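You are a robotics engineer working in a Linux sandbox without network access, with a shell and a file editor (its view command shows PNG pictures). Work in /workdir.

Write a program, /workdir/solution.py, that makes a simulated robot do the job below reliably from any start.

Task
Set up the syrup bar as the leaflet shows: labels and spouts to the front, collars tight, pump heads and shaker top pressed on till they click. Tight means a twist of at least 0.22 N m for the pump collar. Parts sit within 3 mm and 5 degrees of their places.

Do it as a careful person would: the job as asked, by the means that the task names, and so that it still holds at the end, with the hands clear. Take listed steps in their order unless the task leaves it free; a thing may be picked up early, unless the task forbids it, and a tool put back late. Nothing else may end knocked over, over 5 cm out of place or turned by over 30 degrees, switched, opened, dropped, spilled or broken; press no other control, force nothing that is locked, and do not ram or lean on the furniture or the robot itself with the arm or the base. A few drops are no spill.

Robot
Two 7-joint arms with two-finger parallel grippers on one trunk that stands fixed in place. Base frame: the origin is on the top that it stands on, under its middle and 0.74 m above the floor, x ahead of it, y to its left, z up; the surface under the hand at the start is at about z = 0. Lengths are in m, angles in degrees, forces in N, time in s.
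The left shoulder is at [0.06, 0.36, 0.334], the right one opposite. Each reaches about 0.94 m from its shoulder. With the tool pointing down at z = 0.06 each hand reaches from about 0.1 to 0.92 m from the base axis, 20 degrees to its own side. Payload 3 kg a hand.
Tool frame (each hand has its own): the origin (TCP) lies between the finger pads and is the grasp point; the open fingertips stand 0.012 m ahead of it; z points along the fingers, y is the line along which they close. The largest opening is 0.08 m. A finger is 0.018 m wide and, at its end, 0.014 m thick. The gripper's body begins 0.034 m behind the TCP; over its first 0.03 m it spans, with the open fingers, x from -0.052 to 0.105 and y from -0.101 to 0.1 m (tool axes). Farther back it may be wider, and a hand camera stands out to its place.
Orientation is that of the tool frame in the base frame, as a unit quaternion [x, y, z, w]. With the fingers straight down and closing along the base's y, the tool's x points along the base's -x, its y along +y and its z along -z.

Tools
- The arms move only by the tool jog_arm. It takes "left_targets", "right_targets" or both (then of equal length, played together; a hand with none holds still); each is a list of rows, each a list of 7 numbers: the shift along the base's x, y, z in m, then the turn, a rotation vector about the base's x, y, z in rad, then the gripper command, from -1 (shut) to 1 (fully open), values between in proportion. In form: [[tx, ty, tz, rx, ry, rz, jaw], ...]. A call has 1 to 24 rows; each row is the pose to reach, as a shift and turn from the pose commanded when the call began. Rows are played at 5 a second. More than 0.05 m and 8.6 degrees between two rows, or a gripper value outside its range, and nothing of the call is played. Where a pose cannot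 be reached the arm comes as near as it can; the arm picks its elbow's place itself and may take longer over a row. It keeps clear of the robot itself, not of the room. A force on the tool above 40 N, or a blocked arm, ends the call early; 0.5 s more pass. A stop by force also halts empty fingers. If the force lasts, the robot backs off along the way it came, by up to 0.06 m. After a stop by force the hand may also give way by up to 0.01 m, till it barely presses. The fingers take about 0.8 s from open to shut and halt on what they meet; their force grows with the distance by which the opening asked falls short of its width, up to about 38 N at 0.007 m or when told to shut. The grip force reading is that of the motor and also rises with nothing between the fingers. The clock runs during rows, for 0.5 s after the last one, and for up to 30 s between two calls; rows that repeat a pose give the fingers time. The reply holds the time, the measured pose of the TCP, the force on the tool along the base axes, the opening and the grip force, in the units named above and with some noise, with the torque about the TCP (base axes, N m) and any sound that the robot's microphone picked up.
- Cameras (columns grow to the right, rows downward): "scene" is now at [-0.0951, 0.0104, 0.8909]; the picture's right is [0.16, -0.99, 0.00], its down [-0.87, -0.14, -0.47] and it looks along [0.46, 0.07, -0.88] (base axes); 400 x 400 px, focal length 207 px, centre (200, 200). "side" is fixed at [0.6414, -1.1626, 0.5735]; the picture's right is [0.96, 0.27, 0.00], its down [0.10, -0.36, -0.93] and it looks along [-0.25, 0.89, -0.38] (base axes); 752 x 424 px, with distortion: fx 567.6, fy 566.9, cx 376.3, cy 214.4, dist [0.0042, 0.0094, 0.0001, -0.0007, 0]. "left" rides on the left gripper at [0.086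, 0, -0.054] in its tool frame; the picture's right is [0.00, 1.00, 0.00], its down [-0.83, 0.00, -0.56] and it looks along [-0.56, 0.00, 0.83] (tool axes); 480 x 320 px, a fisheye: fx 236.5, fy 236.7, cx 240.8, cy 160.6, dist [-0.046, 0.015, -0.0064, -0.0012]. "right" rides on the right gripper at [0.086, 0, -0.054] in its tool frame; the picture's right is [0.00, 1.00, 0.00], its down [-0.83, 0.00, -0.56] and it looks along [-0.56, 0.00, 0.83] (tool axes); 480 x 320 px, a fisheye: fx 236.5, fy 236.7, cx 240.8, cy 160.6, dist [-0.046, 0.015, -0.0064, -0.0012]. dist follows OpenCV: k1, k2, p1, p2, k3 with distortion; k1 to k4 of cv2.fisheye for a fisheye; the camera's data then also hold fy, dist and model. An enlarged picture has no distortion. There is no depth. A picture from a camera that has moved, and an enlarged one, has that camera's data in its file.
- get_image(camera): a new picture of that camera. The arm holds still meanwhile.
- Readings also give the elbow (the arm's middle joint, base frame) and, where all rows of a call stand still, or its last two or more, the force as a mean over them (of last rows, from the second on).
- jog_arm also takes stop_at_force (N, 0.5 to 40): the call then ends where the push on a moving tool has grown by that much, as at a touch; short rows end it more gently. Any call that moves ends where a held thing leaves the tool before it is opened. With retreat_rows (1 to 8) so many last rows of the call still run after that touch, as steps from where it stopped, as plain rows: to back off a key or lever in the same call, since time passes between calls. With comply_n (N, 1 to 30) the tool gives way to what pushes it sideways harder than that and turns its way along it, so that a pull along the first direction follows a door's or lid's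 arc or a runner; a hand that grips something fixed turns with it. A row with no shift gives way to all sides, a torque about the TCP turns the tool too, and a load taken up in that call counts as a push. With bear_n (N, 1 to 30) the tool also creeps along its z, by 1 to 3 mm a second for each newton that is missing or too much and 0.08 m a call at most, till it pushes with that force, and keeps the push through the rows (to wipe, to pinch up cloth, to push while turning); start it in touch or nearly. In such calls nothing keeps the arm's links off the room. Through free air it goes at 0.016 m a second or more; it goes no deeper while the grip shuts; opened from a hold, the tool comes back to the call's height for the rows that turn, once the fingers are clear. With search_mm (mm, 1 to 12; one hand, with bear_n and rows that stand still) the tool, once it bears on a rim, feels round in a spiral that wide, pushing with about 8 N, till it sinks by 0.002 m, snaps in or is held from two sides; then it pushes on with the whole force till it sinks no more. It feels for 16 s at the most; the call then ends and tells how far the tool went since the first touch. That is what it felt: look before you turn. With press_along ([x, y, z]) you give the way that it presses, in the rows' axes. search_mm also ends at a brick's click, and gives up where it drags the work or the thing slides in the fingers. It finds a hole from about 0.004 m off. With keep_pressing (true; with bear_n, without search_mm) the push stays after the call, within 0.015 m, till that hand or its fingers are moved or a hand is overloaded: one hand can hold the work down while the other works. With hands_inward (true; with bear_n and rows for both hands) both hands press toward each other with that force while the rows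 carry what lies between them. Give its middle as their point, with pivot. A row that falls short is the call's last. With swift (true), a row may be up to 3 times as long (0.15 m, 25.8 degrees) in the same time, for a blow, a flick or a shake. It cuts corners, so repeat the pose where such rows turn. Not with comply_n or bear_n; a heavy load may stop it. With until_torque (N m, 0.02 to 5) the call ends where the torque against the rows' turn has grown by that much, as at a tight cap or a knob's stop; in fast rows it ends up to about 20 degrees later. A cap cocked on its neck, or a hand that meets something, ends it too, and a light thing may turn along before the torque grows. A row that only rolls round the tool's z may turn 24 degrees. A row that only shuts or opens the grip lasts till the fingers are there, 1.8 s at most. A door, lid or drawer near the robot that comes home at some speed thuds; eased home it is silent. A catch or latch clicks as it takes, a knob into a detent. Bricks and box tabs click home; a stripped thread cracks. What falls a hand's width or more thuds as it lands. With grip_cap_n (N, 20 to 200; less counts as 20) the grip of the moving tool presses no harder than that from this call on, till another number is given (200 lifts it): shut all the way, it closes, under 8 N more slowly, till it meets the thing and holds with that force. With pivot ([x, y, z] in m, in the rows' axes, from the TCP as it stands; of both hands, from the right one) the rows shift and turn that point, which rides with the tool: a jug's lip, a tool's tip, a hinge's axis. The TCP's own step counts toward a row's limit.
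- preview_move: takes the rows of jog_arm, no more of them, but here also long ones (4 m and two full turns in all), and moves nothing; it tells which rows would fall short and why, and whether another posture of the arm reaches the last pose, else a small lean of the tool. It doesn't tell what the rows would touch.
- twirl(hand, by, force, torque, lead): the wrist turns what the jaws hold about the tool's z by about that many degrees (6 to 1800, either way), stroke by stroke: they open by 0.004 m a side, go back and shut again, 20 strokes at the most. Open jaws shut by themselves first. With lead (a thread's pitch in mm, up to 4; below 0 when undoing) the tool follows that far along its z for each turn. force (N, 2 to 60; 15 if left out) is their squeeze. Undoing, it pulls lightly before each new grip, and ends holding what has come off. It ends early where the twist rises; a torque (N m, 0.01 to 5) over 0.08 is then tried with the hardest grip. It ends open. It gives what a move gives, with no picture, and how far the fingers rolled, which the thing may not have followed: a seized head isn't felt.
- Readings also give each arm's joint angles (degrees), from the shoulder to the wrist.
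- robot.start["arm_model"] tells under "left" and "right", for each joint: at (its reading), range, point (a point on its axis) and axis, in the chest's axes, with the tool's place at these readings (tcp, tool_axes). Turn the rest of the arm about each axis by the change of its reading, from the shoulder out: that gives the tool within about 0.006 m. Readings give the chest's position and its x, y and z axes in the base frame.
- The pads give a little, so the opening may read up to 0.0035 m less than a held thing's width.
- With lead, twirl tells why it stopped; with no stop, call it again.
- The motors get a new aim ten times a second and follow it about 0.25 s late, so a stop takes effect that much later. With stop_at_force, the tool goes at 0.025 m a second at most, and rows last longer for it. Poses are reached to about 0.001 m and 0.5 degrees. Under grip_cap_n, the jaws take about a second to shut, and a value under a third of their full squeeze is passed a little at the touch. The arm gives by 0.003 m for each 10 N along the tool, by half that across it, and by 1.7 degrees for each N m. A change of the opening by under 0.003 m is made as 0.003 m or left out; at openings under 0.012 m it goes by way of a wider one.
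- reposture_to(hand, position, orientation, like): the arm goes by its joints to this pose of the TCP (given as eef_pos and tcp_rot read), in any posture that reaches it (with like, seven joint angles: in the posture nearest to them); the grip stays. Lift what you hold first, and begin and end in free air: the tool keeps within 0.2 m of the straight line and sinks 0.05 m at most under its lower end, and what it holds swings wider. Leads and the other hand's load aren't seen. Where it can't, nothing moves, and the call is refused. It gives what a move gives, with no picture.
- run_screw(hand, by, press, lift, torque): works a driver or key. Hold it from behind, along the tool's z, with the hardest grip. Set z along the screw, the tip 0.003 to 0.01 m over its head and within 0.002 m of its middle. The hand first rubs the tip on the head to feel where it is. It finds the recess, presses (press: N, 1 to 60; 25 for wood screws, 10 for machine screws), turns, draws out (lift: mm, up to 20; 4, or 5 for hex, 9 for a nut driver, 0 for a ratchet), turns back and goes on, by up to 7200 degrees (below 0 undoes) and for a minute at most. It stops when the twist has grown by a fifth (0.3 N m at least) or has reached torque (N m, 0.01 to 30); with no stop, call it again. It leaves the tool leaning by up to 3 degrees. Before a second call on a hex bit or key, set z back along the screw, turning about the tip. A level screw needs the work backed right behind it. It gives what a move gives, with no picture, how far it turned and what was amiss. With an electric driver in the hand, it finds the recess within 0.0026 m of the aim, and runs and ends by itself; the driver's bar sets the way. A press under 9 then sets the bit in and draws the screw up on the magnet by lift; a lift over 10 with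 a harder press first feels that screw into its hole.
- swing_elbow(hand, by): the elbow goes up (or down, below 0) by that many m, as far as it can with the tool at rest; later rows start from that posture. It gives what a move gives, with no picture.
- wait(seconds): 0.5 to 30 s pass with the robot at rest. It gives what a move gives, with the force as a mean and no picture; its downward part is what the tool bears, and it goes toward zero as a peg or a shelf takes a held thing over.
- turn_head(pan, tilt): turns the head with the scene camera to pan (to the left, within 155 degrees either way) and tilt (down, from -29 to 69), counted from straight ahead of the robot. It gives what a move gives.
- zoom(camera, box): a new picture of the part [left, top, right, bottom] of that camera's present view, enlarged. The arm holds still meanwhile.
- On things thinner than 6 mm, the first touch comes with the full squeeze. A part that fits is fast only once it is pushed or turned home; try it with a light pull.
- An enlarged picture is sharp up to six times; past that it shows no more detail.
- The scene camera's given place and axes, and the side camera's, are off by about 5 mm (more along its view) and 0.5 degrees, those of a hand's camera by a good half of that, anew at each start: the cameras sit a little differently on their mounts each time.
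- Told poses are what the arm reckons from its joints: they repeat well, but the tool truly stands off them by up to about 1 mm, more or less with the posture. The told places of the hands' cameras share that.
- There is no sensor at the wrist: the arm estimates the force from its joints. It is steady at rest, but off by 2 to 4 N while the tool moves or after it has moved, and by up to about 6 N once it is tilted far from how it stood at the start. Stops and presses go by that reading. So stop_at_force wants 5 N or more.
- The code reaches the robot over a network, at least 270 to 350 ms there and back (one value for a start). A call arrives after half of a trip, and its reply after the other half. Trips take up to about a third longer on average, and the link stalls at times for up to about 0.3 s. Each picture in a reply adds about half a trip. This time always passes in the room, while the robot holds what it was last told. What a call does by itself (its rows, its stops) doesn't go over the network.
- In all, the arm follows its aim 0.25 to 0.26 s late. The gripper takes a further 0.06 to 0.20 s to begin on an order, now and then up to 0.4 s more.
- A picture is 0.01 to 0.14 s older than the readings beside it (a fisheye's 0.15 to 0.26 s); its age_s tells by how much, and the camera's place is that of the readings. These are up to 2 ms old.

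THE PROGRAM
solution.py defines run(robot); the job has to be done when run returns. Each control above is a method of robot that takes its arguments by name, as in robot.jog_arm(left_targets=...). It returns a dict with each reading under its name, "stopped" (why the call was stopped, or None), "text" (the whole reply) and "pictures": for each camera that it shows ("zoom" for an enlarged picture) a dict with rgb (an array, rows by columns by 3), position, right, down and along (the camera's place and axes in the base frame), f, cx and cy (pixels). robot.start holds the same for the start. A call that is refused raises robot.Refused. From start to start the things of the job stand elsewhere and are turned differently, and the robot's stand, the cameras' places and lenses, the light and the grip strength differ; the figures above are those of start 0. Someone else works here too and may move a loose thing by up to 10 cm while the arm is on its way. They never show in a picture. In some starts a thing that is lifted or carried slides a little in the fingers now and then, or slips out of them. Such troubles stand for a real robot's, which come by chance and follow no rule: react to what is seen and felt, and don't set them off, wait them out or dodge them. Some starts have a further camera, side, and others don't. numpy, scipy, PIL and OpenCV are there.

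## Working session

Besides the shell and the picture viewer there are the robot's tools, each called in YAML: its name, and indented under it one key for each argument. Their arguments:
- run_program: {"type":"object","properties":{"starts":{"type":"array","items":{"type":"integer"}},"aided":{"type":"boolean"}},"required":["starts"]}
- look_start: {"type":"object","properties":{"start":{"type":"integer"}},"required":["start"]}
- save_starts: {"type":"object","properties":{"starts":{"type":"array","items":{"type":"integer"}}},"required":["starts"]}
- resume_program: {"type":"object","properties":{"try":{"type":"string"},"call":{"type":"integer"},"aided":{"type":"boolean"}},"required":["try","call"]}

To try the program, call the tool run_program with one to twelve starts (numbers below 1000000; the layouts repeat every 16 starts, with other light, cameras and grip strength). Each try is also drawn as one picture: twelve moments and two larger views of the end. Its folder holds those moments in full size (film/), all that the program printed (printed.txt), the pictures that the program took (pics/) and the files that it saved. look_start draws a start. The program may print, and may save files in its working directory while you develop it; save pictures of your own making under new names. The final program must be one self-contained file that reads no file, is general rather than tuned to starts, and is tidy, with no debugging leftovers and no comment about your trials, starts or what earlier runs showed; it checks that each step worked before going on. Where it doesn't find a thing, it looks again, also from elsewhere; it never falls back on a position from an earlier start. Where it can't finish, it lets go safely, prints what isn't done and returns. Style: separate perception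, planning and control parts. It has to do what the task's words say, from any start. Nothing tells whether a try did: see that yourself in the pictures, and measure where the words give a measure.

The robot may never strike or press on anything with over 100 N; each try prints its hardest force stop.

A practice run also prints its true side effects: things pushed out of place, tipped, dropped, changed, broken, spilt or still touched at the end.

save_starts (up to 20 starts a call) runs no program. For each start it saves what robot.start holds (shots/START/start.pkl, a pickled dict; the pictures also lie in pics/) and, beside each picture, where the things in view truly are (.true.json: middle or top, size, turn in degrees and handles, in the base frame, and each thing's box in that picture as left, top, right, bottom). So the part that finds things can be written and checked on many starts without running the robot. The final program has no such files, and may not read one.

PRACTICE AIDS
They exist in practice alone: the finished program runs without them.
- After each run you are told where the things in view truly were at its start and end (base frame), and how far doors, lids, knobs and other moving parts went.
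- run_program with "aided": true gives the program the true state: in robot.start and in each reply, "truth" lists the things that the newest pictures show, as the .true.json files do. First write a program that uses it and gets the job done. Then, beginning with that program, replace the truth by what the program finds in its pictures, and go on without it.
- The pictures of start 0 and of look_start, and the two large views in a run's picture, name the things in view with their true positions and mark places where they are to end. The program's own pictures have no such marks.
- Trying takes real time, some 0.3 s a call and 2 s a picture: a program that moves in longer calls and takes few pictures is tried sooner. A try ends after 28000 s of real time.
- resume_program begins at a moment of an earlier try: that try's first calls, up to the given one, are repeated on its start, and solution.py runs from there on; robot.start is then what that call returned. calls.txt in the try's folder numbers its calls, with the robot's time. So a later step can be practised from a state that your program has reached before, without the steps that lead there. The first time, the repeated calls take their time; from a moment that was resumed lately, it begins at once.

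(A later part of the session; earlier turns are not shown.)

```bash
cd /workdir && cat dev/p2b_find.py && cat dev/p1_shapes.py
```

```text
# ======================================================================================================
# Perception, part 2: finding the things on the table
# ======================================================================================================

WHOLE_AREA = np.array([[-0.02, 0.78], [-0.85, 0.85]])


@dataclass
class Paint:
    """The tint that a thing shows at the points `core` (its brightness, redness and blueness against the table's),
    and the share of its edges that can be made out from afar."""
    core: np.ndarray
    tint: tuple
    spread: tuple
    clarity: float = 0.62

    def likeness(self, colours, table):
        tints = (colours - table) @ [[1 / 3, 1, 0], [1 / 3, -1, -1], [1 / 3, 0, 1]]
        return np.exp(-0.5 * (tints - self.tint) ** 2 @ np.power(self.spread, -2)).astype(np.float32)


def lattice(xs, ys, zs):
    return np.stack(np.meshgrid(xs, ys, zs), -1).reshape(-1, 3)


def rings(z, *radii):
    return np.vstack([circle(radius, z, 12)[:, :3] for radius in radii])


FLASK_CORE = lattice((-0.02, 0.02), (-0.02, 0.02), (0.04, 0.06, 0.08, 0.09, 0.1))
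PAINTS = {
    STAND: Paint(lattice(np.linspace(-0.18, 0.18, 12), (-0.05, 0, 0.05), [0.03]), (-0.8, 0, 0.1), (0.35, 0.17, 0.14), 0.5),
    RACK: Paint(lattice((-0.1, -0.052, 0, 0.052, 0.1), (-0.015, 0, 0.015), [RACK_Z]), (-0.1, 0.12, -0.17), (0.3, 0.08, 0.08), 0.72),
    TROUGH: Paint(lattice(np.linspace(-0.13, 0.13, 9), (-0.01, 0, 0.01), [0.02]), (0.1, -0.07, 0.13), (0.45, 0.12, 0.09), 0.56),
    FLASKS[0]: Paint(FLASK_CORE, (0.05, 0, -0.2), (0.3, 0.07, 0.08)),
    FLASKS[1]: Paint(FLASK_CORE, (-0.86, 0.14, 0.02), (0.35, 0.16, 0.1)),
    FLASKS[2]: Paint(FLASK_CORE, (-0.72, 0.6, 0.15), (0.35, 0.22, 0.12)),
    FLASKS[3]: Paint(FLASK_CORE, (-0.5, -0.45, -0.32), (0.35, 0.2, 0.17)),
    SHAKER: Paint(rings(0.03, 0.007, 0.014, 0.02), (-0.07, 0.23, 0.14), (0.3, 0.12, 0.08), 0.38),
    HEAD: Paint(rings(0.02, 0.007), (-0.75, -0.1, 0.17), (0.35, 0.12, 0.1), 0.7),
    COLLAR: Paint(rings(0.017, 0.012), (-0.15, 0.12, -0.54), (0.45, 0.15, 0.2), 0.75),
    TOP: Paint(rings(0.0177, 0.01, 0.018), (0.1, -0.08, 0.14), (0.6, 0.15, 0.12), 0.48),
}
FALLEN_PAINTS = {PUMP: Paint(lattice([0], [0], (0.08, 0.09, 0.1, 0.11, 0.125, 0.14)), (0.3, -0.06, 0.11), (0.3, 0.1, 0.1)),
                 COLLAR: replace(PAINTS[COLLAR], tint=(-0.75, 0.25, -0.65))}


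def fallen_paint(shape):
    """A fallen part shows its tint about its axis, and fewer of its edges."""
    paint = FALLEN_PAINTS.get(shape.kind) or PAINTS[shape.kind]
    heights = paint.core[:, 2] if shape.kind in [PUMP, *FLASKS] else apply(inverse(shape.rest), shape.lid * UP)[2]
    core = apply(shape.rest, paint.core * [0.5, 0.5, 0] + np.outer(heights, UP)) if shape.symmetry else paint.core
    return replace(paint, core=core, clarity=0.85 * paint.clarity)


PAINTS.update({shape: fallen_paint(shape) for shapes in FALLEN.values() for shape in shapes})


def plan_view(picture, z, step, area):
    """The picture's colours on a level grid at height z, the grid's points, and which of them it shows."""
    x, y = (np.arange(low, high, step) for low, high in area)
    points = np.stack([*np.meshgrid(x, y), np.full((len(y), len(x)), z)], -1)
    uv = picture.project(points)
    coarse = points[::4, ::4]
    covered = hidden(coarse.reshape(-1, 3), picture.eye, picture.blockers).reshape(coarse.shape[:2])
    shown = picture.shows(uv) & ~np.repeat(np.repeat(covered, 4, 0), 4, 1)[:len(y), :len(x)]
    blur = 0.4 * step / picture.grain(points.mean((0, 1)))
    return sample(picture.tones(blur).image, uv), points, shown


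def table_colour(picture, area):
    colours, _, shown = plan_view(picture, 0, 0.004, area)
    return np.median(colours[shown] if shown.any() else colours.reshape(-1, 3), axis=0)


def table_edges(picture, table):
    """The table's area, from where its colour ends at the sides and from the dark gap at its far edge."""
    colours, points, shown = plan_view(picture, 0, 0.004, np.array([[0.3, 0.92], [-1.0, 1.0]]))
    x, y = points[0, :, 0], points[:, 0, 1]
    plain = Paint(None, (-0.1, 0, 0), (0.45, 0.12, 0.15)).likeness(colours, table) > 0.25
    share = (plain & shown)[:, x < 0.75].sum(1) / shown[:, x < 0.75].sum(1).clip(1)
    left = y[(y > 0.42) & ((ndimage.maximum_filter1d(share, 15, origin=-7) < 0.2) | (y == y[-1]))][0]
    brightness = np.median(colours[(y > left - 1.0) & (y < left)].mean(-1), axis=0)
    far = x[x > 0.7][np.gradient(brightness)[x > 0.7].argmin()]
    return np.array([[WHOLE_AREA[0, 0], far], [WHOLE_AREA[1, 0], left]])


def lid_template(shape, yaw, step, half):
    """Layers that correlate with edge directions along the lid's outline and with the right colour inside it."""
    rows, spin = np.vstack(shape.creases + shape.marks), np.exp(1j * yaw)
    rows = rows[np.abs(rows[:, 2] - shape.lid) < 0.0025]
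    edge, along, core = ((v[:, 0] + 1j * v[:, 1]) * spin for v in (rows, rows[:, 3:], PAINTS[shape].core))
    template = np.zeros((2 * half + 1, 2 * half + 1, 3), np.float32)
    for layer, (places, weights) in enumerate(((edge, -(along ** 2).real), (edge, -(along ** 2).imag), (core, 0.5))):
        cells = tuple(np.round(v / step).astype(int) + half for v in (places.imag, places.real))
        np.add.at(template[..., layer], cells, weights / max(1, len(places)))
    return template


def lid_matches(shape, picture, area, table):
    """Upright poses within the area at which the picture looks most like the shape's lid, the best first."""
    step = max(np.clip(shape.radius / 30, 0.0008, 0.003), picture.grain(np.r_[area.mean(1), 0]))
    half = int(shape.radius / step) + 1
    colours, points, shown = plan_view(picture, shape.lid, step, area + [-half * step, half * step])
    if shown.sum() < 100:
        return
    image = cv2.GaussianBlur(colours, (0, 0), 0.6)
    noise = np.median(np.linalg.norm(np.diff(image, axis=1), axis=-1)[shown[:, 1:]]) + 0.004
    likeness = PAINTS[shape].likeness(cv2.GaussianBlur(colours, (0, 0), 0.0015 / step), table) * shown
    layers = cv2.GaussianBlur(np.dstack([Tones(image, noise, 1).edges * shown[..., None], likeness]), (0, 0), 0.6)
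    likely = cv2.dilate(cv2.GaussianBlur(likeness, (0, 0), 0.005 / step), np.ones((int(max(0.025, shape.radius) / step),) * 2)) > 0.35
    patches = ndimage.find_objects(ndimage.label(likely[half:-half, half:-half])[0])
    points, best = points[half:-half, half:-half], np.zeros(np.subtract(shown.shape, 2 * half), np.float32)
    best_yaw = np.zeros(best.shape)
    for yaw in np.linspace(0, shape.symmetry, int(shape.symmetry * half / 2.5) + 1, endpoint=False):
        template = lid_template(shape, yaw, step, half)
        for patch in patches:
            score = cv2.matchTemplate(layers[tuple(slice(s.start, s.stop + 2 * half) for s in patch)], template, cv2.TM_CCORR)
            best_yaw[patch][score > best[patch]], best[patch] = yaw, np.maximum(best[patch], score)
    while best.max() > 0.2:
        cell = np.unravel_index(best.argmax(), best.shape)
        yield upright(*points[cell][:2], 0, best_yaw[cell])
        cv2.circle(best, (int(cell[1]), int(cell[0])), int(min(1.5 * shape.radius, 0.035) / step), 0, -1)


def spot(shape, picture, area, count, taken=(), freedom=RESTING):
    """Sightings (score, pose) of the shape standing within the area and clear of the solids `taken`, the surest first."""
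    table, paint, found = table_colour(picture, area), PAINTS[shape], []
    for T in lid_matches(shape, picture, area, table):
        if len(taken) and distances(taken, apply(T, paint.core * [1, 1, 0] + 0.01 * UP)).min() < 0:
            continue
        yaws = (0, np.pi) if shape is STAND else (0,)
        slack = (0.009 + shape.radius / 6, np.pi) if isinstance(shape, Fallen) else (0.009, 0)
        fit = max((locate(shape, T @ upright(0, 0, 0, yaw), picture, *slack, freedom) for yaw in yaws), key=lambda fit: fit.support)
        colour = np.median(sample(picture.tones(1).image, picture.project(apply(fit.pose, paint.core))), axis=0)
        share = len(fit.sure) / len(Outline(shape, fit.pose, picture, whole=True).points)
        found.append((fit.support / paint.clarity * paint.likeness(colour, table) ** 0.3 * min(1, share / 0.7), fit.pose))
        if sum(score > 0.9 for score, _ in found) >= count or len(found) == count + 8:
            break
    return sorted(found, key=lambda sighting: -sighting[0])


def spot_leaflet(picture, area):
    guesses = [upright(0.56, area[1, 1] - 0.65, 0, yaw) for yaw in np.arange(-115, -64, 2.5) * DEG]
    starts = search(LEAFLET, guesses, grid_of(0.006, (0.16, 0, 0), (0, 0.35, 0)), picture, 0.006, 2)
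    return max((locate(LEAFLET, start, picture, 0.035, 2 * DEG) for start in starts), key=lambda fit: fit.support)


def label_signs(T, picture):
    """For each face of a flask that the picture shows well (by quarter turns from its front): how much it looks like
    the label, which has dark lettering on paper under a coloured band."""
    x, z = np.arange(-0.015, 0.015, 0.0004), np.arange(0.036, 0.086, 0.0004)
    signs = {}
    for quarter in range(4):
        face = T @ upright(0, 0, 0, quarter * np.pi / 2)
        points = apply(face, lattice(x, [-0.025], z)).reshape(len(x), len(z), 3)
        uv, probes = picture.project(points), points[::12, ::12].reshape(-1, 3)
        facing = unit(picture.eye - points.mean((0, 1))) @ -face[:3, 1]
        if facing > 0.27 and picture.shows(uv).all() and hidden(probes, picture.eye, picture.blockers).mean() < 0.2:
            colours = sample(picture.tones(0.7).image, uv)
            strokes = cv2.morphologyEx(colours.mean(-1), cv2.MORPH_BLACKHAT, np.ones((1, 31)))
            paper, band = (np.median(colours[:, np.abs(z - height) < 0.004], axis=(0, 1)) for height in (0.067, 0.081))
            signs[quarter] = np.sqrt(np.percentile(strokes[:, np.abs(z - 0.054) < 0.009], 90) * max(0.0, (paper - band).max()))
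    return signs


# ======================================================================================================
# The things. A thing's frame stands at the middle of its foot, z up, with its front toward -y.
# ======================================================================================================

def segment(a, b, spacing):
    a, b = np.array(a, float), np.array(b, float)
    count = max(2, int(np.linalg.norm(b - a) / spacing))
    t = (np.arange(count)[:, None] + 0.75) / (count + 0.5)
    return np.hstack([a + t * (b - a), np.tile(unit(b - a), (count, 1))])


def circle(radius, z, count, x=0.0, y=0.0):
    angle = np.arange(count) * 2 * np.pi / count
    c, s, one = np.cos(angle), np.sin(angle), np.ones(count)
    return np.stack([x + radius * c, y + radius * s, z * one, -s, c, 0 * one], 1)


def placed(rows, T):
    """Rows of edge points and tangents, moved by T."""
    return np.hstack([apply(T, rows[:, :3]), rows[:, 3:] @ T[:3, :3].T])


def rectangle(x, y, z, spacing, corner=0.0):
    return ([segment((x[0] + corner, v, z), (x[1] - corner, v, z), spacing) for v in y]
            + [segment((u, y[0] + corner, z), (u, y[1] - corner, z), spacing) for u in x])


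def span(middle, half):
    return middle - half, middle + half


def walls(x, y, z, thickness):
    return [box((x[0], x[0] + thickness), y, z), box((x[1] - thickness, x[1]), y, z),
            box(x, (y[0], y[0] + thickness), z), box(x, (y[1] - thickness, y[1]), z)]


@dataclass(eq=False)
class Shape:
    """`creases` are rows of edge points with their tangents and `barrels` (radius, z0, z1, x, y) the round parts
    whose outline is seen. `opaque` solids hide what lies behind them and `bulk` is kept clear of. `lid` is the height of
    the level face that is looked for, with `marks` that show only from well above. The edges repeat after a turn by
    `symmetry` (0 for any turn)."""
    name: str
    creases: list
    opaque: list
    bulk: list
    barrels: list = field(default_factory=list)
    lid: float = 0.0
    symmetry: float = 0.0
    marks: list = field(default_factory=list)

    @property
    def kind(self):
        return self

    @property
    def points(self):
        return np.vstack(self.creases)[:, :3]

    @property
    def radius(self):
        return np.linalg.norm(self.points[:, :2], axis=1).max()

    def edges(self, eye):
        rows = self.creases + (self.marks if eye[2] - self.lid > 0.45 * np.hypot(*eye[:2]) else [])
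        for radius, z0, z1, *middle in self.barrels:
            dx, dy = eye[:2] - middle
            for side in (-1, 1) if np.hypot(dx, dy) > 2 * radius else ():
                angle = np.arctan2(dy, dx) + side * np.arccos(radius / np.hypot(dx, dy))
                outward = np.array([np.cos(angle), np.sin(angle)])
                if (outward * middle >= 0).all():
                    x, y = middle + radius * outward
                    rows.append(segment((x, y, z0), (x, y, z1), max((radius + np.hypot(*middle) / 2) / 6, 0.001)))
        return rows


@dataclass(eq=False)
class Fallen(Shape):
    """A part as it may lie after a fall. About a quarter turn round its y makes it the shape `righted`, whose
    frame has the pose `rest` in this one's. From a lean of `slack` it rocks the rest of the way by itself."""
    righted: Shape = None
    rest: np.ndarray = None
    slack: float = 0.0

    @property
    def kind(self):
        return self.righted.kind

    @property
    def risen(self):
        """The pose in which it is let go so as to stand at the origin."""
        T = inverse(self.rest) @ pose(rotation=turn("y", -self.slack))
        return raised(T, -apply(T, self.points)[:, 2].min())

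    def edges(self, eye):
        return [placed(rows, self.rest) for rows in self.righted.edges(apply(inverse(self.rest), eye))]


def toppled(shape, middle, lean=90, roll=0, slack=0):
    """The shape fallen toward -x, with what was the height `middle` of its axis above the origin (angles in degrees)."""
    T = pose(rotation=turn("y", -lean * DEG) @ turn("z", roll * DEG))
    rest = shifted(T, -middle * T[:3, 2] * [1, 1, 0] - apply(T, shape.points)[:, 2].min() * UP)
    return Fallen(shape.name, [placed(rows, rest) for rows in shape.creases], moved(shape.opaque, rest), moved(shape.bulk, rest),
                  lid=apply(rest, middle * UP)[2], symmetry=2 * np.pi, righted=shape, rest=rest, slack=slack * DEG)


def overturned(lying):
    """A round part on its head, from its shape on its side."""
    shape = toppled(lying, lying.lid, 180 - lean_of(lying.rest) / DEG)
    return replace(shape, lid=shape.points[:, 2].max(), symmetry=0.0)


FLOOR_Z = 0.016
POCKET_X, POCKET_Y = (-0.152, -0.076, 0.0, 0.076), 0.0255
RING_X, TROUGH_X, TROUGH_Y = 0.152, -0.038, -0.0335


def stand_shape():
    plate = span(0, 0.1948), span(0, 0.0623)
    rim, bed = (span(TROUGH_X, 0.15), span(TROUGH_Y, 0.025)), (span(TROUGH_X, 0.146), span(TROUGH_Y, 0.021))
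    creases = rectangle(*plate, FLOOR_Z - 0.0003, 0.005, 0.003) + rectangle(*plate, 0.0003, 0.005, 0.003)
    creases += rectangle(*rim, 0.022, 0.008) + rectangle(*bed, 0.022, 0.008) + rectangle(*bed, FLOOR_Z, 0.008)
    creases += [circle(0.0276, 0.036, 36, RING_X, POCKET_Y), circle(0.0247, 0.036, 36, RING_X, POCKET_Y),
                circle(0.0276, FLOOR_Z, 24, RING_X, POCKET_Y)]
    opaque = [box(*plate, (0.001, FLOOR_Z - 0.001)), cylinder(0.0276, (0.01, 0.036), RING_X, POCKET_Y)] + walls(*rim, (0.01, 0.022), 0.004)
    for x in POCKET_X:
        for half, z, spacing in ((0.031, 0.044, 0.005), (0.028, 0.044, 0.005), (0.031, FLOOR_Z, 0.008), (0.026, FLOOR_Z, 0.008)):
            creases += rectangle(span(x, half), span(POCKET_Y, half), z, spacing)
        opaque += walls(span(x, 0.031), span(POCKET_Y, 0.031), (0.01, 0.044), 0.003)
    bulk = [box(*plate, (0, 0.022)), box((-0.183, 0.107), span(POCKET_Y, 0.031), (0, 0.044)),
            cylinder(0.028, (0, 0.036), RING_X, POCKET_Y)]
    return Shape("stand", creases, opaque, bulk, lid=FLOOR_Z, symmetry=2 * np.pi)


def flask_shape(name):
    top, foot, core = span(0, 0.0245), span(0, 0.025), span(0, 0.0232)
    creases = rectangle(top, top, 0.103, 0.002, 0.004) + rectangle(foot, foot, 0.001, 0.004, 0.005)
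    creases += [circle(0.014, 0.1343, 20), circle(0.0107, 0.134, 14), circle(0.023, 0.1028, 28)]
    barrels = [(0.014, 0.117, 0.134, 0, 0)] + [(0.005, 0.004, 0.098, x, y) for x in span(0, 0.02) for y in span(0, 0.02)]
    opaque = [box(core, core, (0.001, 0.103)), cylinder(0.0135, (0.1, 0.133))]
    return Shape(name, creases, opaque, [box(top, top, (0, 0.103)), cylinder(0.015, (0.1, 0.135))], barrels, 0.103, np.pi / 2)


def round_shape(name, steps, rings, lid):
    """A turned part from its steps (radius, z0, z1) and its visible rings (radius, z)."""
    solids = [cylinder(radius, (z0, z1)) for radius, z0, z1 in steps]
    creases = [circle(radius, z, int(16 + 1800 * radius)) for radius, z in rings]
    return Shape(name, creases, solids, solids, [(*step, 0, 0) for step in steps], lid)


def stacked(lower, upper, height):
    """The shape of one turned part with another on it."""
    lift = upright(0, 0, height)
    return replace(lower, creases=lower.creases + [rows + [0, 0, height, 0, 0, 0] for rows in upper.creases],
                   opaque=lower.opaque + moved(upper.opaque, lift),
                   barrels=lower.barrels + [np.add(barrel, (0, height, height, 0, 0)) for barrel in upper.barrels])


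def head_shape():
    body = round_shape("pump head", [(0.014, 0, 0.0188)], [(0.014, 0.0188), (0.012, 0.0209), (0.014, 0.0137), (0.014, 0.0)], 0.02)
    sides, tip, heights = span(0, 0.004), -0.0552, ((0.0192, 0.0163), (0.011, 0.0104))
    spout = [segment((x, -0.014, root), (x, tip, end), 0.0015) for x in sides for root, end in heights]
    spout += [segment((sides[0], tip, z), (sides[1], tip, z), 0.0015) for _, z in heights]
    spout += [segment((x, tip, 0.0104), (x, tip, 0.0163), 0.0015) for x in sides]
    solids = body.bulk + [box(sides, (tip, -0.01), (0.011, 0.0163)),
                          box(sides, (0.0003, 0.045), (-0.004, 0)).moved(pose((0, tip, 0.0163), turn("x", 4 * DEG)))]
    return replace(body, creases=body.creases + spout, opaque=solids, bulk=body.bulk + [box(sides, (tip, -0.01), (0.0105, 0.019))],
                   symmetry=2 * np.pi)


def top_shape():
    rings = [(0.0231, z) for z in (0.0, 0.0121, 0.014, 0.0161)] + [(0.0215, 0.0177), (0.0207, 0.0)]
    body = round_shape("shaker top", [(0.0232, 0.0, 0.0161)], rings, 0.0177)
    dots = [circle(0.0015, 0.0177, 6, *middle[:2]) for radius, count in ((0, 1), (0.0068, 6), (0.0136, 12))
            for middle in circle(radius, 0, count)]
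    solids = body.bulk + [cylinder(0.0213, (0.016, 0.0177))]
    return replace(body, marks=dots, opaque=solids, bulk=solids, symmetry=np.pi / 3)


def trough_shape():
    x, y, inside = span(0, 0.145), span(0, 0.02), (span(0, 0.1424), span(0, 0.0174))
    creases = (rectangle(span(0, 0.1445), span(0, 0.0197), 0.019, 0.002, 0.005) + rectangle(*inside, 0.0195, 0.002, 0.004)
               + rectangle(*inside, 0.002, 0.002, 0.004) + rectangle(x, y, 0.001, 0.004, 0.006))
    creases = [rows[::3] if len(rows) > 30 else rows for rows in creases]
    opaque = walls(span(0, 0.1442), span(0, 0.0192), (0, 0.019), 0.0014) + [box(x, y, (0, 0.001))]
    return Shape("drip trough", creases, opaque, walls(x, y, (0, 0.02), 0.0015), lid=0.02, symmetry=np.pi)


def rack_shape():
    x, y = span(0, 0.109), span(0, 0.0217)
    creases = rectangle(x, y, RACK_Z, 0.004) + [circle(0.0136, RACK_Z + 0.0015, 16, hole) for hole in RACK_HOLES]
    return Shape("rack", creases, [box(x, y, (RACK_Z - 0.012, RACK_Z))], [box(x, span(0, 0.031), (0, RACK_Z))],
                 lid=RACK_Z, symmetry=np.pi)


def leaflet_shape():
    lean = pose(rotation=turn("x", 60 * DEG))
    flat = rectangle(span(0, 0.212), (0, 0.302), 0, 0.008) + rectangle((0.01, 0.196), (0.015, 0.074), 0, 0.003)
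    bulk = [box(span(0, 0.214), (0, 0.306), (-0.02, 0)).moved(lean), box(span(0, 0.214), (0.12, 0.2), (0, 0.2))]
    return Shape("leaflet", [placed(rows, lean) for rows in flat], bulk[:1], bulk, symmetry=2 * np.pi)


RACK_Z, RACKED_Z, RACK_HOLES = 0.122, 0.006, (-0.078, -0.026, 0.026, 0.078)
STAND, TROUGH, HEAD, TOP = stand_shape(), trough_shape(), head_shape(), top_shape()
FLASKS = [flask_shape(flavour + " flask") for flavour in ("cake batter", "chocolate", "raspberry", "mint")]
RACK, LEAFLET = rack_shape(), leaflet_shape()
PUMP = round_shape("pump", [(0.003, 0.001, 0.064), (0.009, 0.081, 0.116), (0.0136, 0.116, 0.1175), (0.006, 0.1175, 0.145), (0.004, 0.146, 0.155)],
                   [(0.003, 0.0005), (0.0135, 0.1175), (0.006, 0.1448), (0.004, 0.155), (0.003, 0.156)], 0.1175)
COLLAR = round_shape("pump collar", [(0.0184, 0.0, 0.013)], [(0.0177, 0.0171), (0.0065, 0.0171), (0.0182, 0.0), (0.014, 0.0)], 0.017)
COLLAR.opaque = COLLAR.bulk = COLLAR.bulk + [cylinder(0.0177, (0.013, 0.0171))]
SHAKER = round_shape("sprinkle shaker", [(0.022, 0.002, 0.0547)],
                     [(0.022, 0.0), (0.022, 0.0547), (0.0188, 0.0575), (0.0165, 0.0575), (0.0196, 0.0666), (0.0166, 0.0676)], 0.03)
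SHAKER.bulk = SHAKER.bulk + [cylinder(0.0196, (0.054, 0.068))]
COLLAR_Z = 0.1035
COLLARED_PUMP = stacked(PUMP, COLLAR, COLLAR_Z)

FALLEN = {PUMP: [toppled(PUMP, 0.1, 84.8)], SHAKER: [toppled(SHAKER, 0.03)], **{flask: [toppled(flask, 0.055)] for flask in FLASKS},
          COLLAR: [toppled(COLLAR, 0.0085, slack=25)], TOP: [toppled(TOP, 0.009, 97, slack=25)],
          HEAD: [toppled(HEAD, 0.01, roll=roll, slack=20) for roll in (-10.5, 190.5)]}
for cap in (COLLAR, TOP):
    FALLEN[cap].append(overturned(FALLEN[cap][0]))
```

```bash
cd /workdir && export OMP_NUM_THREADS=1 OPENBLAS_NUM_THREADS=1 && cat dev/build.py dev/smoke.py dev/devtail.py dev/x11.py && python3 dev/build.py dev && python3 dev/smoke.py
```

```text
import sys
# usage: build.py final | build.py part1 part2 ... (dev build with logger)
P='/workdir/dev/'
ALL=['p0_head','p1_shapes','p2a_fit','p2b_find','p3_plan','p3b_grasp','p4_move','p5_scout','p6_job']
args=sys.argv[1:]
if args==['final']: parts=ALL
elif args and args[0]=='dev': parts=ALL+['devtail']+args[1:]
else: parts=args
open('/workdir/solution.py','w').write(''.join(open(P+p+'.py').read() for p in parts))
# offline smoke test of solution.py: a fake robot that refuses everything
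import pickle,os,sys,tempfile
os.chdir(tempfile.mkdtemp()); g={}; exec(compile(open('/workdir/solution.py').read(),'solution.py','exec'),g)
class R:
    start=pickle.load(open('/workdir/shots/0/start.pkl','rb'))
    class Refused(Exception): pass
    def __getattr__(s,n):
        def f(**k): raise R.Refused('no')
        return f
g['run'](R())
if os.path.exists('log.txt'): print(open('log.txt').read()[-300:])


# ---- development logger ----
import time as _time, pickle as _pickle, traceback as _tb
_LOG = open('log.txt', 'w'); _T0 = _time.time(); _PICS = []; _FITS = []
np.set_printoptions(precision=2, suppress=True, linewidth=250)
def log(*a): _LOG.write(" ".join(map(str, a)) + "\n"); _LOG.flush()
class _Spy:
    def __init__(s, robot): s.robot = robot; s.start = robot.start; s.Refused = robot.Refused; s.n = 0; s.last = robot.start; s.truth = []; s.known = {}
    def __getattr__(s, name):
        def call(**k):
            s.n += 1
            kk = {a: (round(b, 3) if isinstance(b, float) else b) for a, b in k.items() if a not in ('left_targets', 'right_targets', 'position', 'orientation', 'like', 'hand')}
            try: r = getattr(s.robot, name)(**k)
            except s.robot.Refused as e:
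                log(f'#{s.n}', name, kk, 'REFUSED', e, k.get('hand'), np.round(k.get('position', 0), 3).tolist(), np.round(k.get('like', 0), 1).tolist()); s.n -= 1; raise
            if 'truth' in r:
                s.truth = r['truth']
                for t in s.truth:
                    old = s.known.setdefault(t['name'], [])
                    if not any(np.linalg.norm(np.subtract(t['centre'], c)) < .008 for c in old):
                        if s.n > 30 and (t['foot_top_z'][0] < .012 or t['tilt'] > 15): log(f'   #{s.n} TRUTH new place', t['name'], t['centre'], t['yaw'], t['tilt'])
                        old.append(t['centre'])
            if name in ('zoom', 'get_image'):
                pic = list(r['pictures'].values())[0]
                _PICS.append(dict(n=s.n, camera=k['camera'], kind=name, position=pic['position'], cx=pic['cx'], truth=r.get('truth'),
                                  **{a: s.last[a] for a in ('left_eef_pos', 'left_tcp_rot', 'right_eef_pos', 'right_tcp_rot', 'left_width', 'right_width')}))
                log(f'#{s.n}', name, kk); return r
            if 'left_eef_pos' in r: s.last = r
            h = s.h = 'left' if 'left_targets' in k or k.get('hand') == 'left' else 'right' if name != 'wait' else getattr(s, '__dict__').get('h', 'left')
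            extra = [l for l in r['text'].split('\n') if not l.startswith(('left_', 'right_', 'chest', 'head pan', 'time_s', 'left joints', 'right joints', 'stops so far'))]
            rows = k.get(h + '_targets')
            log(f'#{s.n}', name, kk or '', h[0], (f'd={(np.array(rows[-1][:3]) * 1000).round(1)}{f" r{np.degrees(np.linalg.norm(rows[-1][3:6])):.1f}" if np.linalg.norm(rows[-1][3:6]) > .01 else ""} j={rows[-1][6]:.2f} n={len(rows)}' if rows else ''), 't', r.get('time_s'), 'p', r.get(h + '_eef_pos'), 'F', r.get(h + '_ft_force'), 'T', r.get(h + '_ft_torque'),
                'w', r.get(h + '_width'), r.get(h + '_grip_force'), f"q {r.get(h + '_joint angles')} dq {np.abs(np.array(r.get(h + '_joint angles')) - k['like']).max():.0f}" if name == 'reposture_to' else '', ' | '.join(extra))
            return r
        return call
def key(s): return s.name if s is s.kind else f'{s.name}#{FALLEN[s.kind].index(s)}'
def truth_of(shape, T, within=.03):
    while shape is not shape.kind: shape, T = shape.righted, T @ shape.rest
    n = 'syrup stand' if shape is STAND else shape.name.replace(' flask', ' syrup flask')
    c = {STAND: (0, 0, .022), TROUGH: (0, 0, .01), PUMP: (0, 0, .078), COLLAR: (0, 0, .0085), HEAD: (0, -.0205, .0105), SHAKER: (0, 0, .034), TOP: (0, 0, .008)}.get(shape, (0, 0, .0675))
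    P = apply(T, c); L = [t for t in SPY.truth if t['name'] == n]
    t = min(L, key=lambda t: np.linalg.norm(P - t['centre'])) if L else None
    return (t, P) if t and np.linalg.norm(P - t['centre']) < within else (None, P)
def truth_error(shape, T):
    t, P = truth_of(shape, T)
    return f"ERR {((P - t['centre']) * 1000).round(1)} yaw {np.degrees(wrap(yaw_of(T) - t['yaw'] * DEG, shape.symmetry or 1e-6)):.1f} tilt {np.degrees(lean_of(T)):.1f}/{t['tilt']}" if t else ''
def _record(kind, shape, T, picture, fit, **more):
    _FITS.append(dict(kind=kind, n=SPY.n, shape=key(shape), T=T, camera=picture.camera, eye=picture.pose, blockers=[(b.frame, b.half, b.radius) for b in picture.blockers],
                      fit=fit.pose, support=fit.support, truth=truth_of(shape, T)[0], **more))
_in_hand, _locate, _calibrate, _measure, _fill = locate_in_hand, locate, calibrate, Scout.measure, Job.fill
def locate_in_hand(shape, T, tool, picture, *a):
    fit = _in_hand(shape, T, tool, picture, *a); change = inverse(tool) @ fit.pose @ inverse(T) @ tool
    _record('hand', shape, T, picture, fit, tool=tool)
    log(f'   #{SPY.n} in hand', round(fit.support, 2), len(fit.sure), (change[:3, 3] * 1000).round(1), np.degrees(Rotation.from_matrix(change[:3, :3]).as_rotvec()).round(1), truth_error(shape, fit.pose), '| before', truth_error(shape, T))
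    return fit
def locate(shape, T, picture, *a):
    global _LAST
    _LAST = _locate(shape, T, picture, *a); return _LAST
_locate_head, _locate_trough = locate_head, locate_trough
def locate_head(*a):
    global _LAST
    _LAST = _locate_head(*a); return _LAST
def locate_trough(*a):
    global _LAST
    _LAST = _locate_trough(*a); return _LAST
def calibrate(shape, pictures, *a, **k):
    fit, mount = _calibrate(shape, pictures, *a, **k)
    log('   calibrated', pictures[0].camera, truth_error(shape, fit)); return fit, mount
def _logged_measure(self, thing, picture, *a, **k):
    T = thing.pose
    try: return _measure(self, thing, picture, *a, **k)
    finally:
        fit = _LAST; _record('rest', thing.shape, T, picture, fit, args=a, looks=self.looks_of(thing) is not thing.shape, placed=thing.placed)
        log(f'   #{SPY.n} measure', key(thing.shape), round(fit.support, 2), len(fit.sure), 'moved', ((fit.pose[:3, 3] - T[:3, 3]) * 1000).round(1), round(np.degrees(wrap(yaw_of(fit.pose) - yaw_of(T))), 1), truth_error(thing.shape, fit.pose))
def _logged_fill(self, site, *a):
    log('==', site.name); checkpoint(self)
    if site is self.sites[0]: show_room(self.room)
    r = _fill(self, site, *a)
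    log('   done', site.name, [(t['name'][:11], t['centre'], t['yaw'], t['tilt']) for t in SPY.truth if np.linalg.norm(t['centre'][:2] - site.pose[:2, 3]) < .03 and 'stand' not in t['name']]); return r
_print = print
def print(*a, **k):
    log('!!', *a)
    if str(a[0])[:4] in ('Stop', 'Not ', 'The ') or 'Error' in str(a[0]): _print(*a, **k)
_add = Room.add
def _logged_add(self, shape, T):
    log(f'   #{SPY.n} found', key(shape), (T[:3, 3] * 1000).round(), truth_error(shape, T)); return _add(self, shape, T)
Scout.measure, Job.fill, Room.add = _logged_measure, _logged_fill, _logged_add
def show_room(room):
    log('area', room.area.tolist())
    for t in room.things: log('  ', t.shape.name, t.pose[:3, 3] * 1000, round(np.degrees(yaw_of(t.pose))), {k: round(float(v), 2) for k, v in t.signs.items()} or '', truth_error(t.shape, t.pose))
_run = run if 'run' in globals() else None
def run(robot):
    global SPY, _START
    SPY = _Spy(robot); _START = dict(robot.start)
    try: (globals().get('experiment') or _run)(SPY)
    except Exception:
        log(_tb.format_exc()); print(_tb.format_exc()[-200:])
    finally:
        log('REAL', round(_time.time() - _T0), 'cpu', round(_time.process_time())); _pickle.dump(_PICS, open('pics.pkl', 'wb')); _pickle.dump(_FITS, open('fits.pkl', 'wb'))
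_SHAPES = {key(s): s for s in [STAND, TROUGH, HEAD, TOP, RACK, LEAFLET, PUMP, COLLAR, SHAKER] + FLASKS + sum(FALLEN.values(), [])}
def checkpoint(job, tag=''):
    th = job.room.things + job.room.lost; ix = lambda t: None if t is None else th.index(t)
    d = dict(things=[{**vars(t), 'shape': key(t.shape), 'carrier': ix(t.carrier)} for t in th], lost=len(job.room.lost), area=job.room.area, sites=[ix(s.thing) for s in job.sites], done=[s.done for s in job.sites], fast=[s.fast for s in job.sites], mounts=job.scout.cameras.mounts,
             jaws=job.body.jaws, aims=job.body.aims, loads={h: l and (ix(l.thing), vars(l.hold), l.held) for h, l in job.mover.loads.items()}, unseen=job.scout.unseen, start=_START, last={k: v for k, v in job.body.readings.items() if k != 'pictures'})
    _pickle.dump(d, open(f'cp_{SPY.n}.pkl', 'wb')); log('CHECKPOINT', SPY.n, tag, 'cpu', round(_time.process_time()), 'real', round(_time.time() - _T0))
def restore(robot, path):
    global _START
    d = _pickle.load(open(path, 'rb')); robot.start = _START = d['start']; robot.n = int(path.split('_')[-1][:-4]); robot.last = d['last']
    job = Job(robot); job.body.readings = d['last']; job.body.jaws = d['jaws']; job.body.aims = d['aims']; job.room.area = d['area']; job.scout.cameras.mounts = d['mounts']; job.scout.unseen = d['unseen']
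    for t in d['things']:
        job.room.things.append(Thing(_SHAPES[t['shape']], t['pose'])); vars(job.room.things[-1]).update({k: v for k, v in t.items() if k != 'shape'})
    th = job.room.things; job.sites = leaflet_steps(job.room.all(STAND)[0])
    for t in th: t.carrier = None if t.carrier is None else th[t.carrier]
    k = len(th) - d['lost']; job.room.things, job.room.lost = th[:k], th[k:]
    for s, i, k in zip(job.sites, d['sites'], d['done']): s.thing, s.done = None if i is None else th[i], k
    for s, k in zip(job.sites, d.get('fast', d['done'])): s.fast = k
    job.mover.loads.update({h: l and Load(th[l[0]], Hold(**l[1]), l[2], th[l[0]].pose) for h, l in d['loads'].items()})
    return job

def experiment(robot):
    job = Job(robot); job.explore(); room, planner, hands, body, scout, mover = job.room, job.planner, job.hands, job.body, job.scout, job.mover
    checkpoint(job)
    k = int(abs(room.all(STAND)[0].pose[1, 3]) * 1000) % 4
    todo = [(COLLAR, 27, -60, .032), (HEAD, 27, -60, .035), (TOP, 27, -60, .036), (SHAKER, 0, -65, .06), (PUMP, 0, -65, .13), (FLASKS[k], 0, -65, .09)]
    job.mount = job.tidy; globals()["ATTEMPTS"] = 4
    for shape, t0, t1, h in todo:
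        try:
            log('==', shape.name, t0, t1, h)
            hold = replace(HOLDS[shape], tilts=(t0 * DEG,), max_lean=np.pi)
            options = []
            for thing in room.all(shape):
                listed = any(np.linalg.norm(np.subtract(c, thing.pose[:3, 3])[:2]) < .03 for c in SPY.known.get(shape.name, []))
                for _, hand, load in planner.choices(thing, [hold])[:8]:
                    picks = planner.pickings(hand, load)
                    if picks: options.append((picks[0].cost - 3 * listed, load, picks))
            if not options: log('no grip'); continue
            _, load, picks = min(options, key=lambda o: o[0]); thing = load.thing
            spots = planner.free_spots(thing, FLASKS[0])
            hand = hands.pick(load, picks)
            space = mover.space(hand); reaches = []
            for spot in spots[:8]:
                paths = [[tool_pose(spot[:3, 3] + h * UP, hd, t1 * DEG)] for hd in SPINS]
                reaches += [r for r in planner.reaches(hand, paths, hold.opening, [thing]) if min(space.clearances(r.posture)) > 0]
                if len(reaches) > 3: break
            reach = mover.go(cheapest_first(reaches))
            body.grip(hand, 0.08); hands.retreats[hand] = raised(body.aims[hand], .12)
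            log('== DROPPED', SPY.n); checkpoint(job)
            _fill(job, job.sites[0])
            log('== STOOD', key(thing.shape), thing.pose[:3, 3], truth_error(thing.shape, thing.pose))
        except Trouble as e:
            log('!! failed', e); room.unknown_height = 0
            hands.give_up()
            for t in room.lost + [t for t in room.things if t.fell]: INVENTORY[t.shape.kind] -= 1
            room.lost = []
            for t in room.things:
                if t.fell: t.shape, t.fell = Shape('x', t.shape.creases, t.shape.opaque, t.shape.bulk), False
    mover.park_both(); scout.cameras.overview()
Stopped: the table could not be surveyed.
Not done, or not confirmed: drip trough, cake batter flask, chocolate flask, raspberry flask, mint flask, pump of the cake batter flask, pump of the chocolate flask, pump of the raspberry flask, pump of the mint flask, collar of the cake batter flask, collar of the chocolate flask, collar of the raspberry flask, collar of the mint flask, head of the cake batter flask, head of the chocolate flask, head of the raspberry flask, head of the mint flask, sprinkle shaker, shaker top.
pump of the mint flask, collar of the cake batter flask, collar of the chocolate flask, collar of the raspberry flask, collar of the mint flask, head of the cake batter flask, head of the chocolate flask, head of the raspberry flask, head of the mint flask, sprinkle shaker, shaker top.
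REAL 0 cpu 1
```

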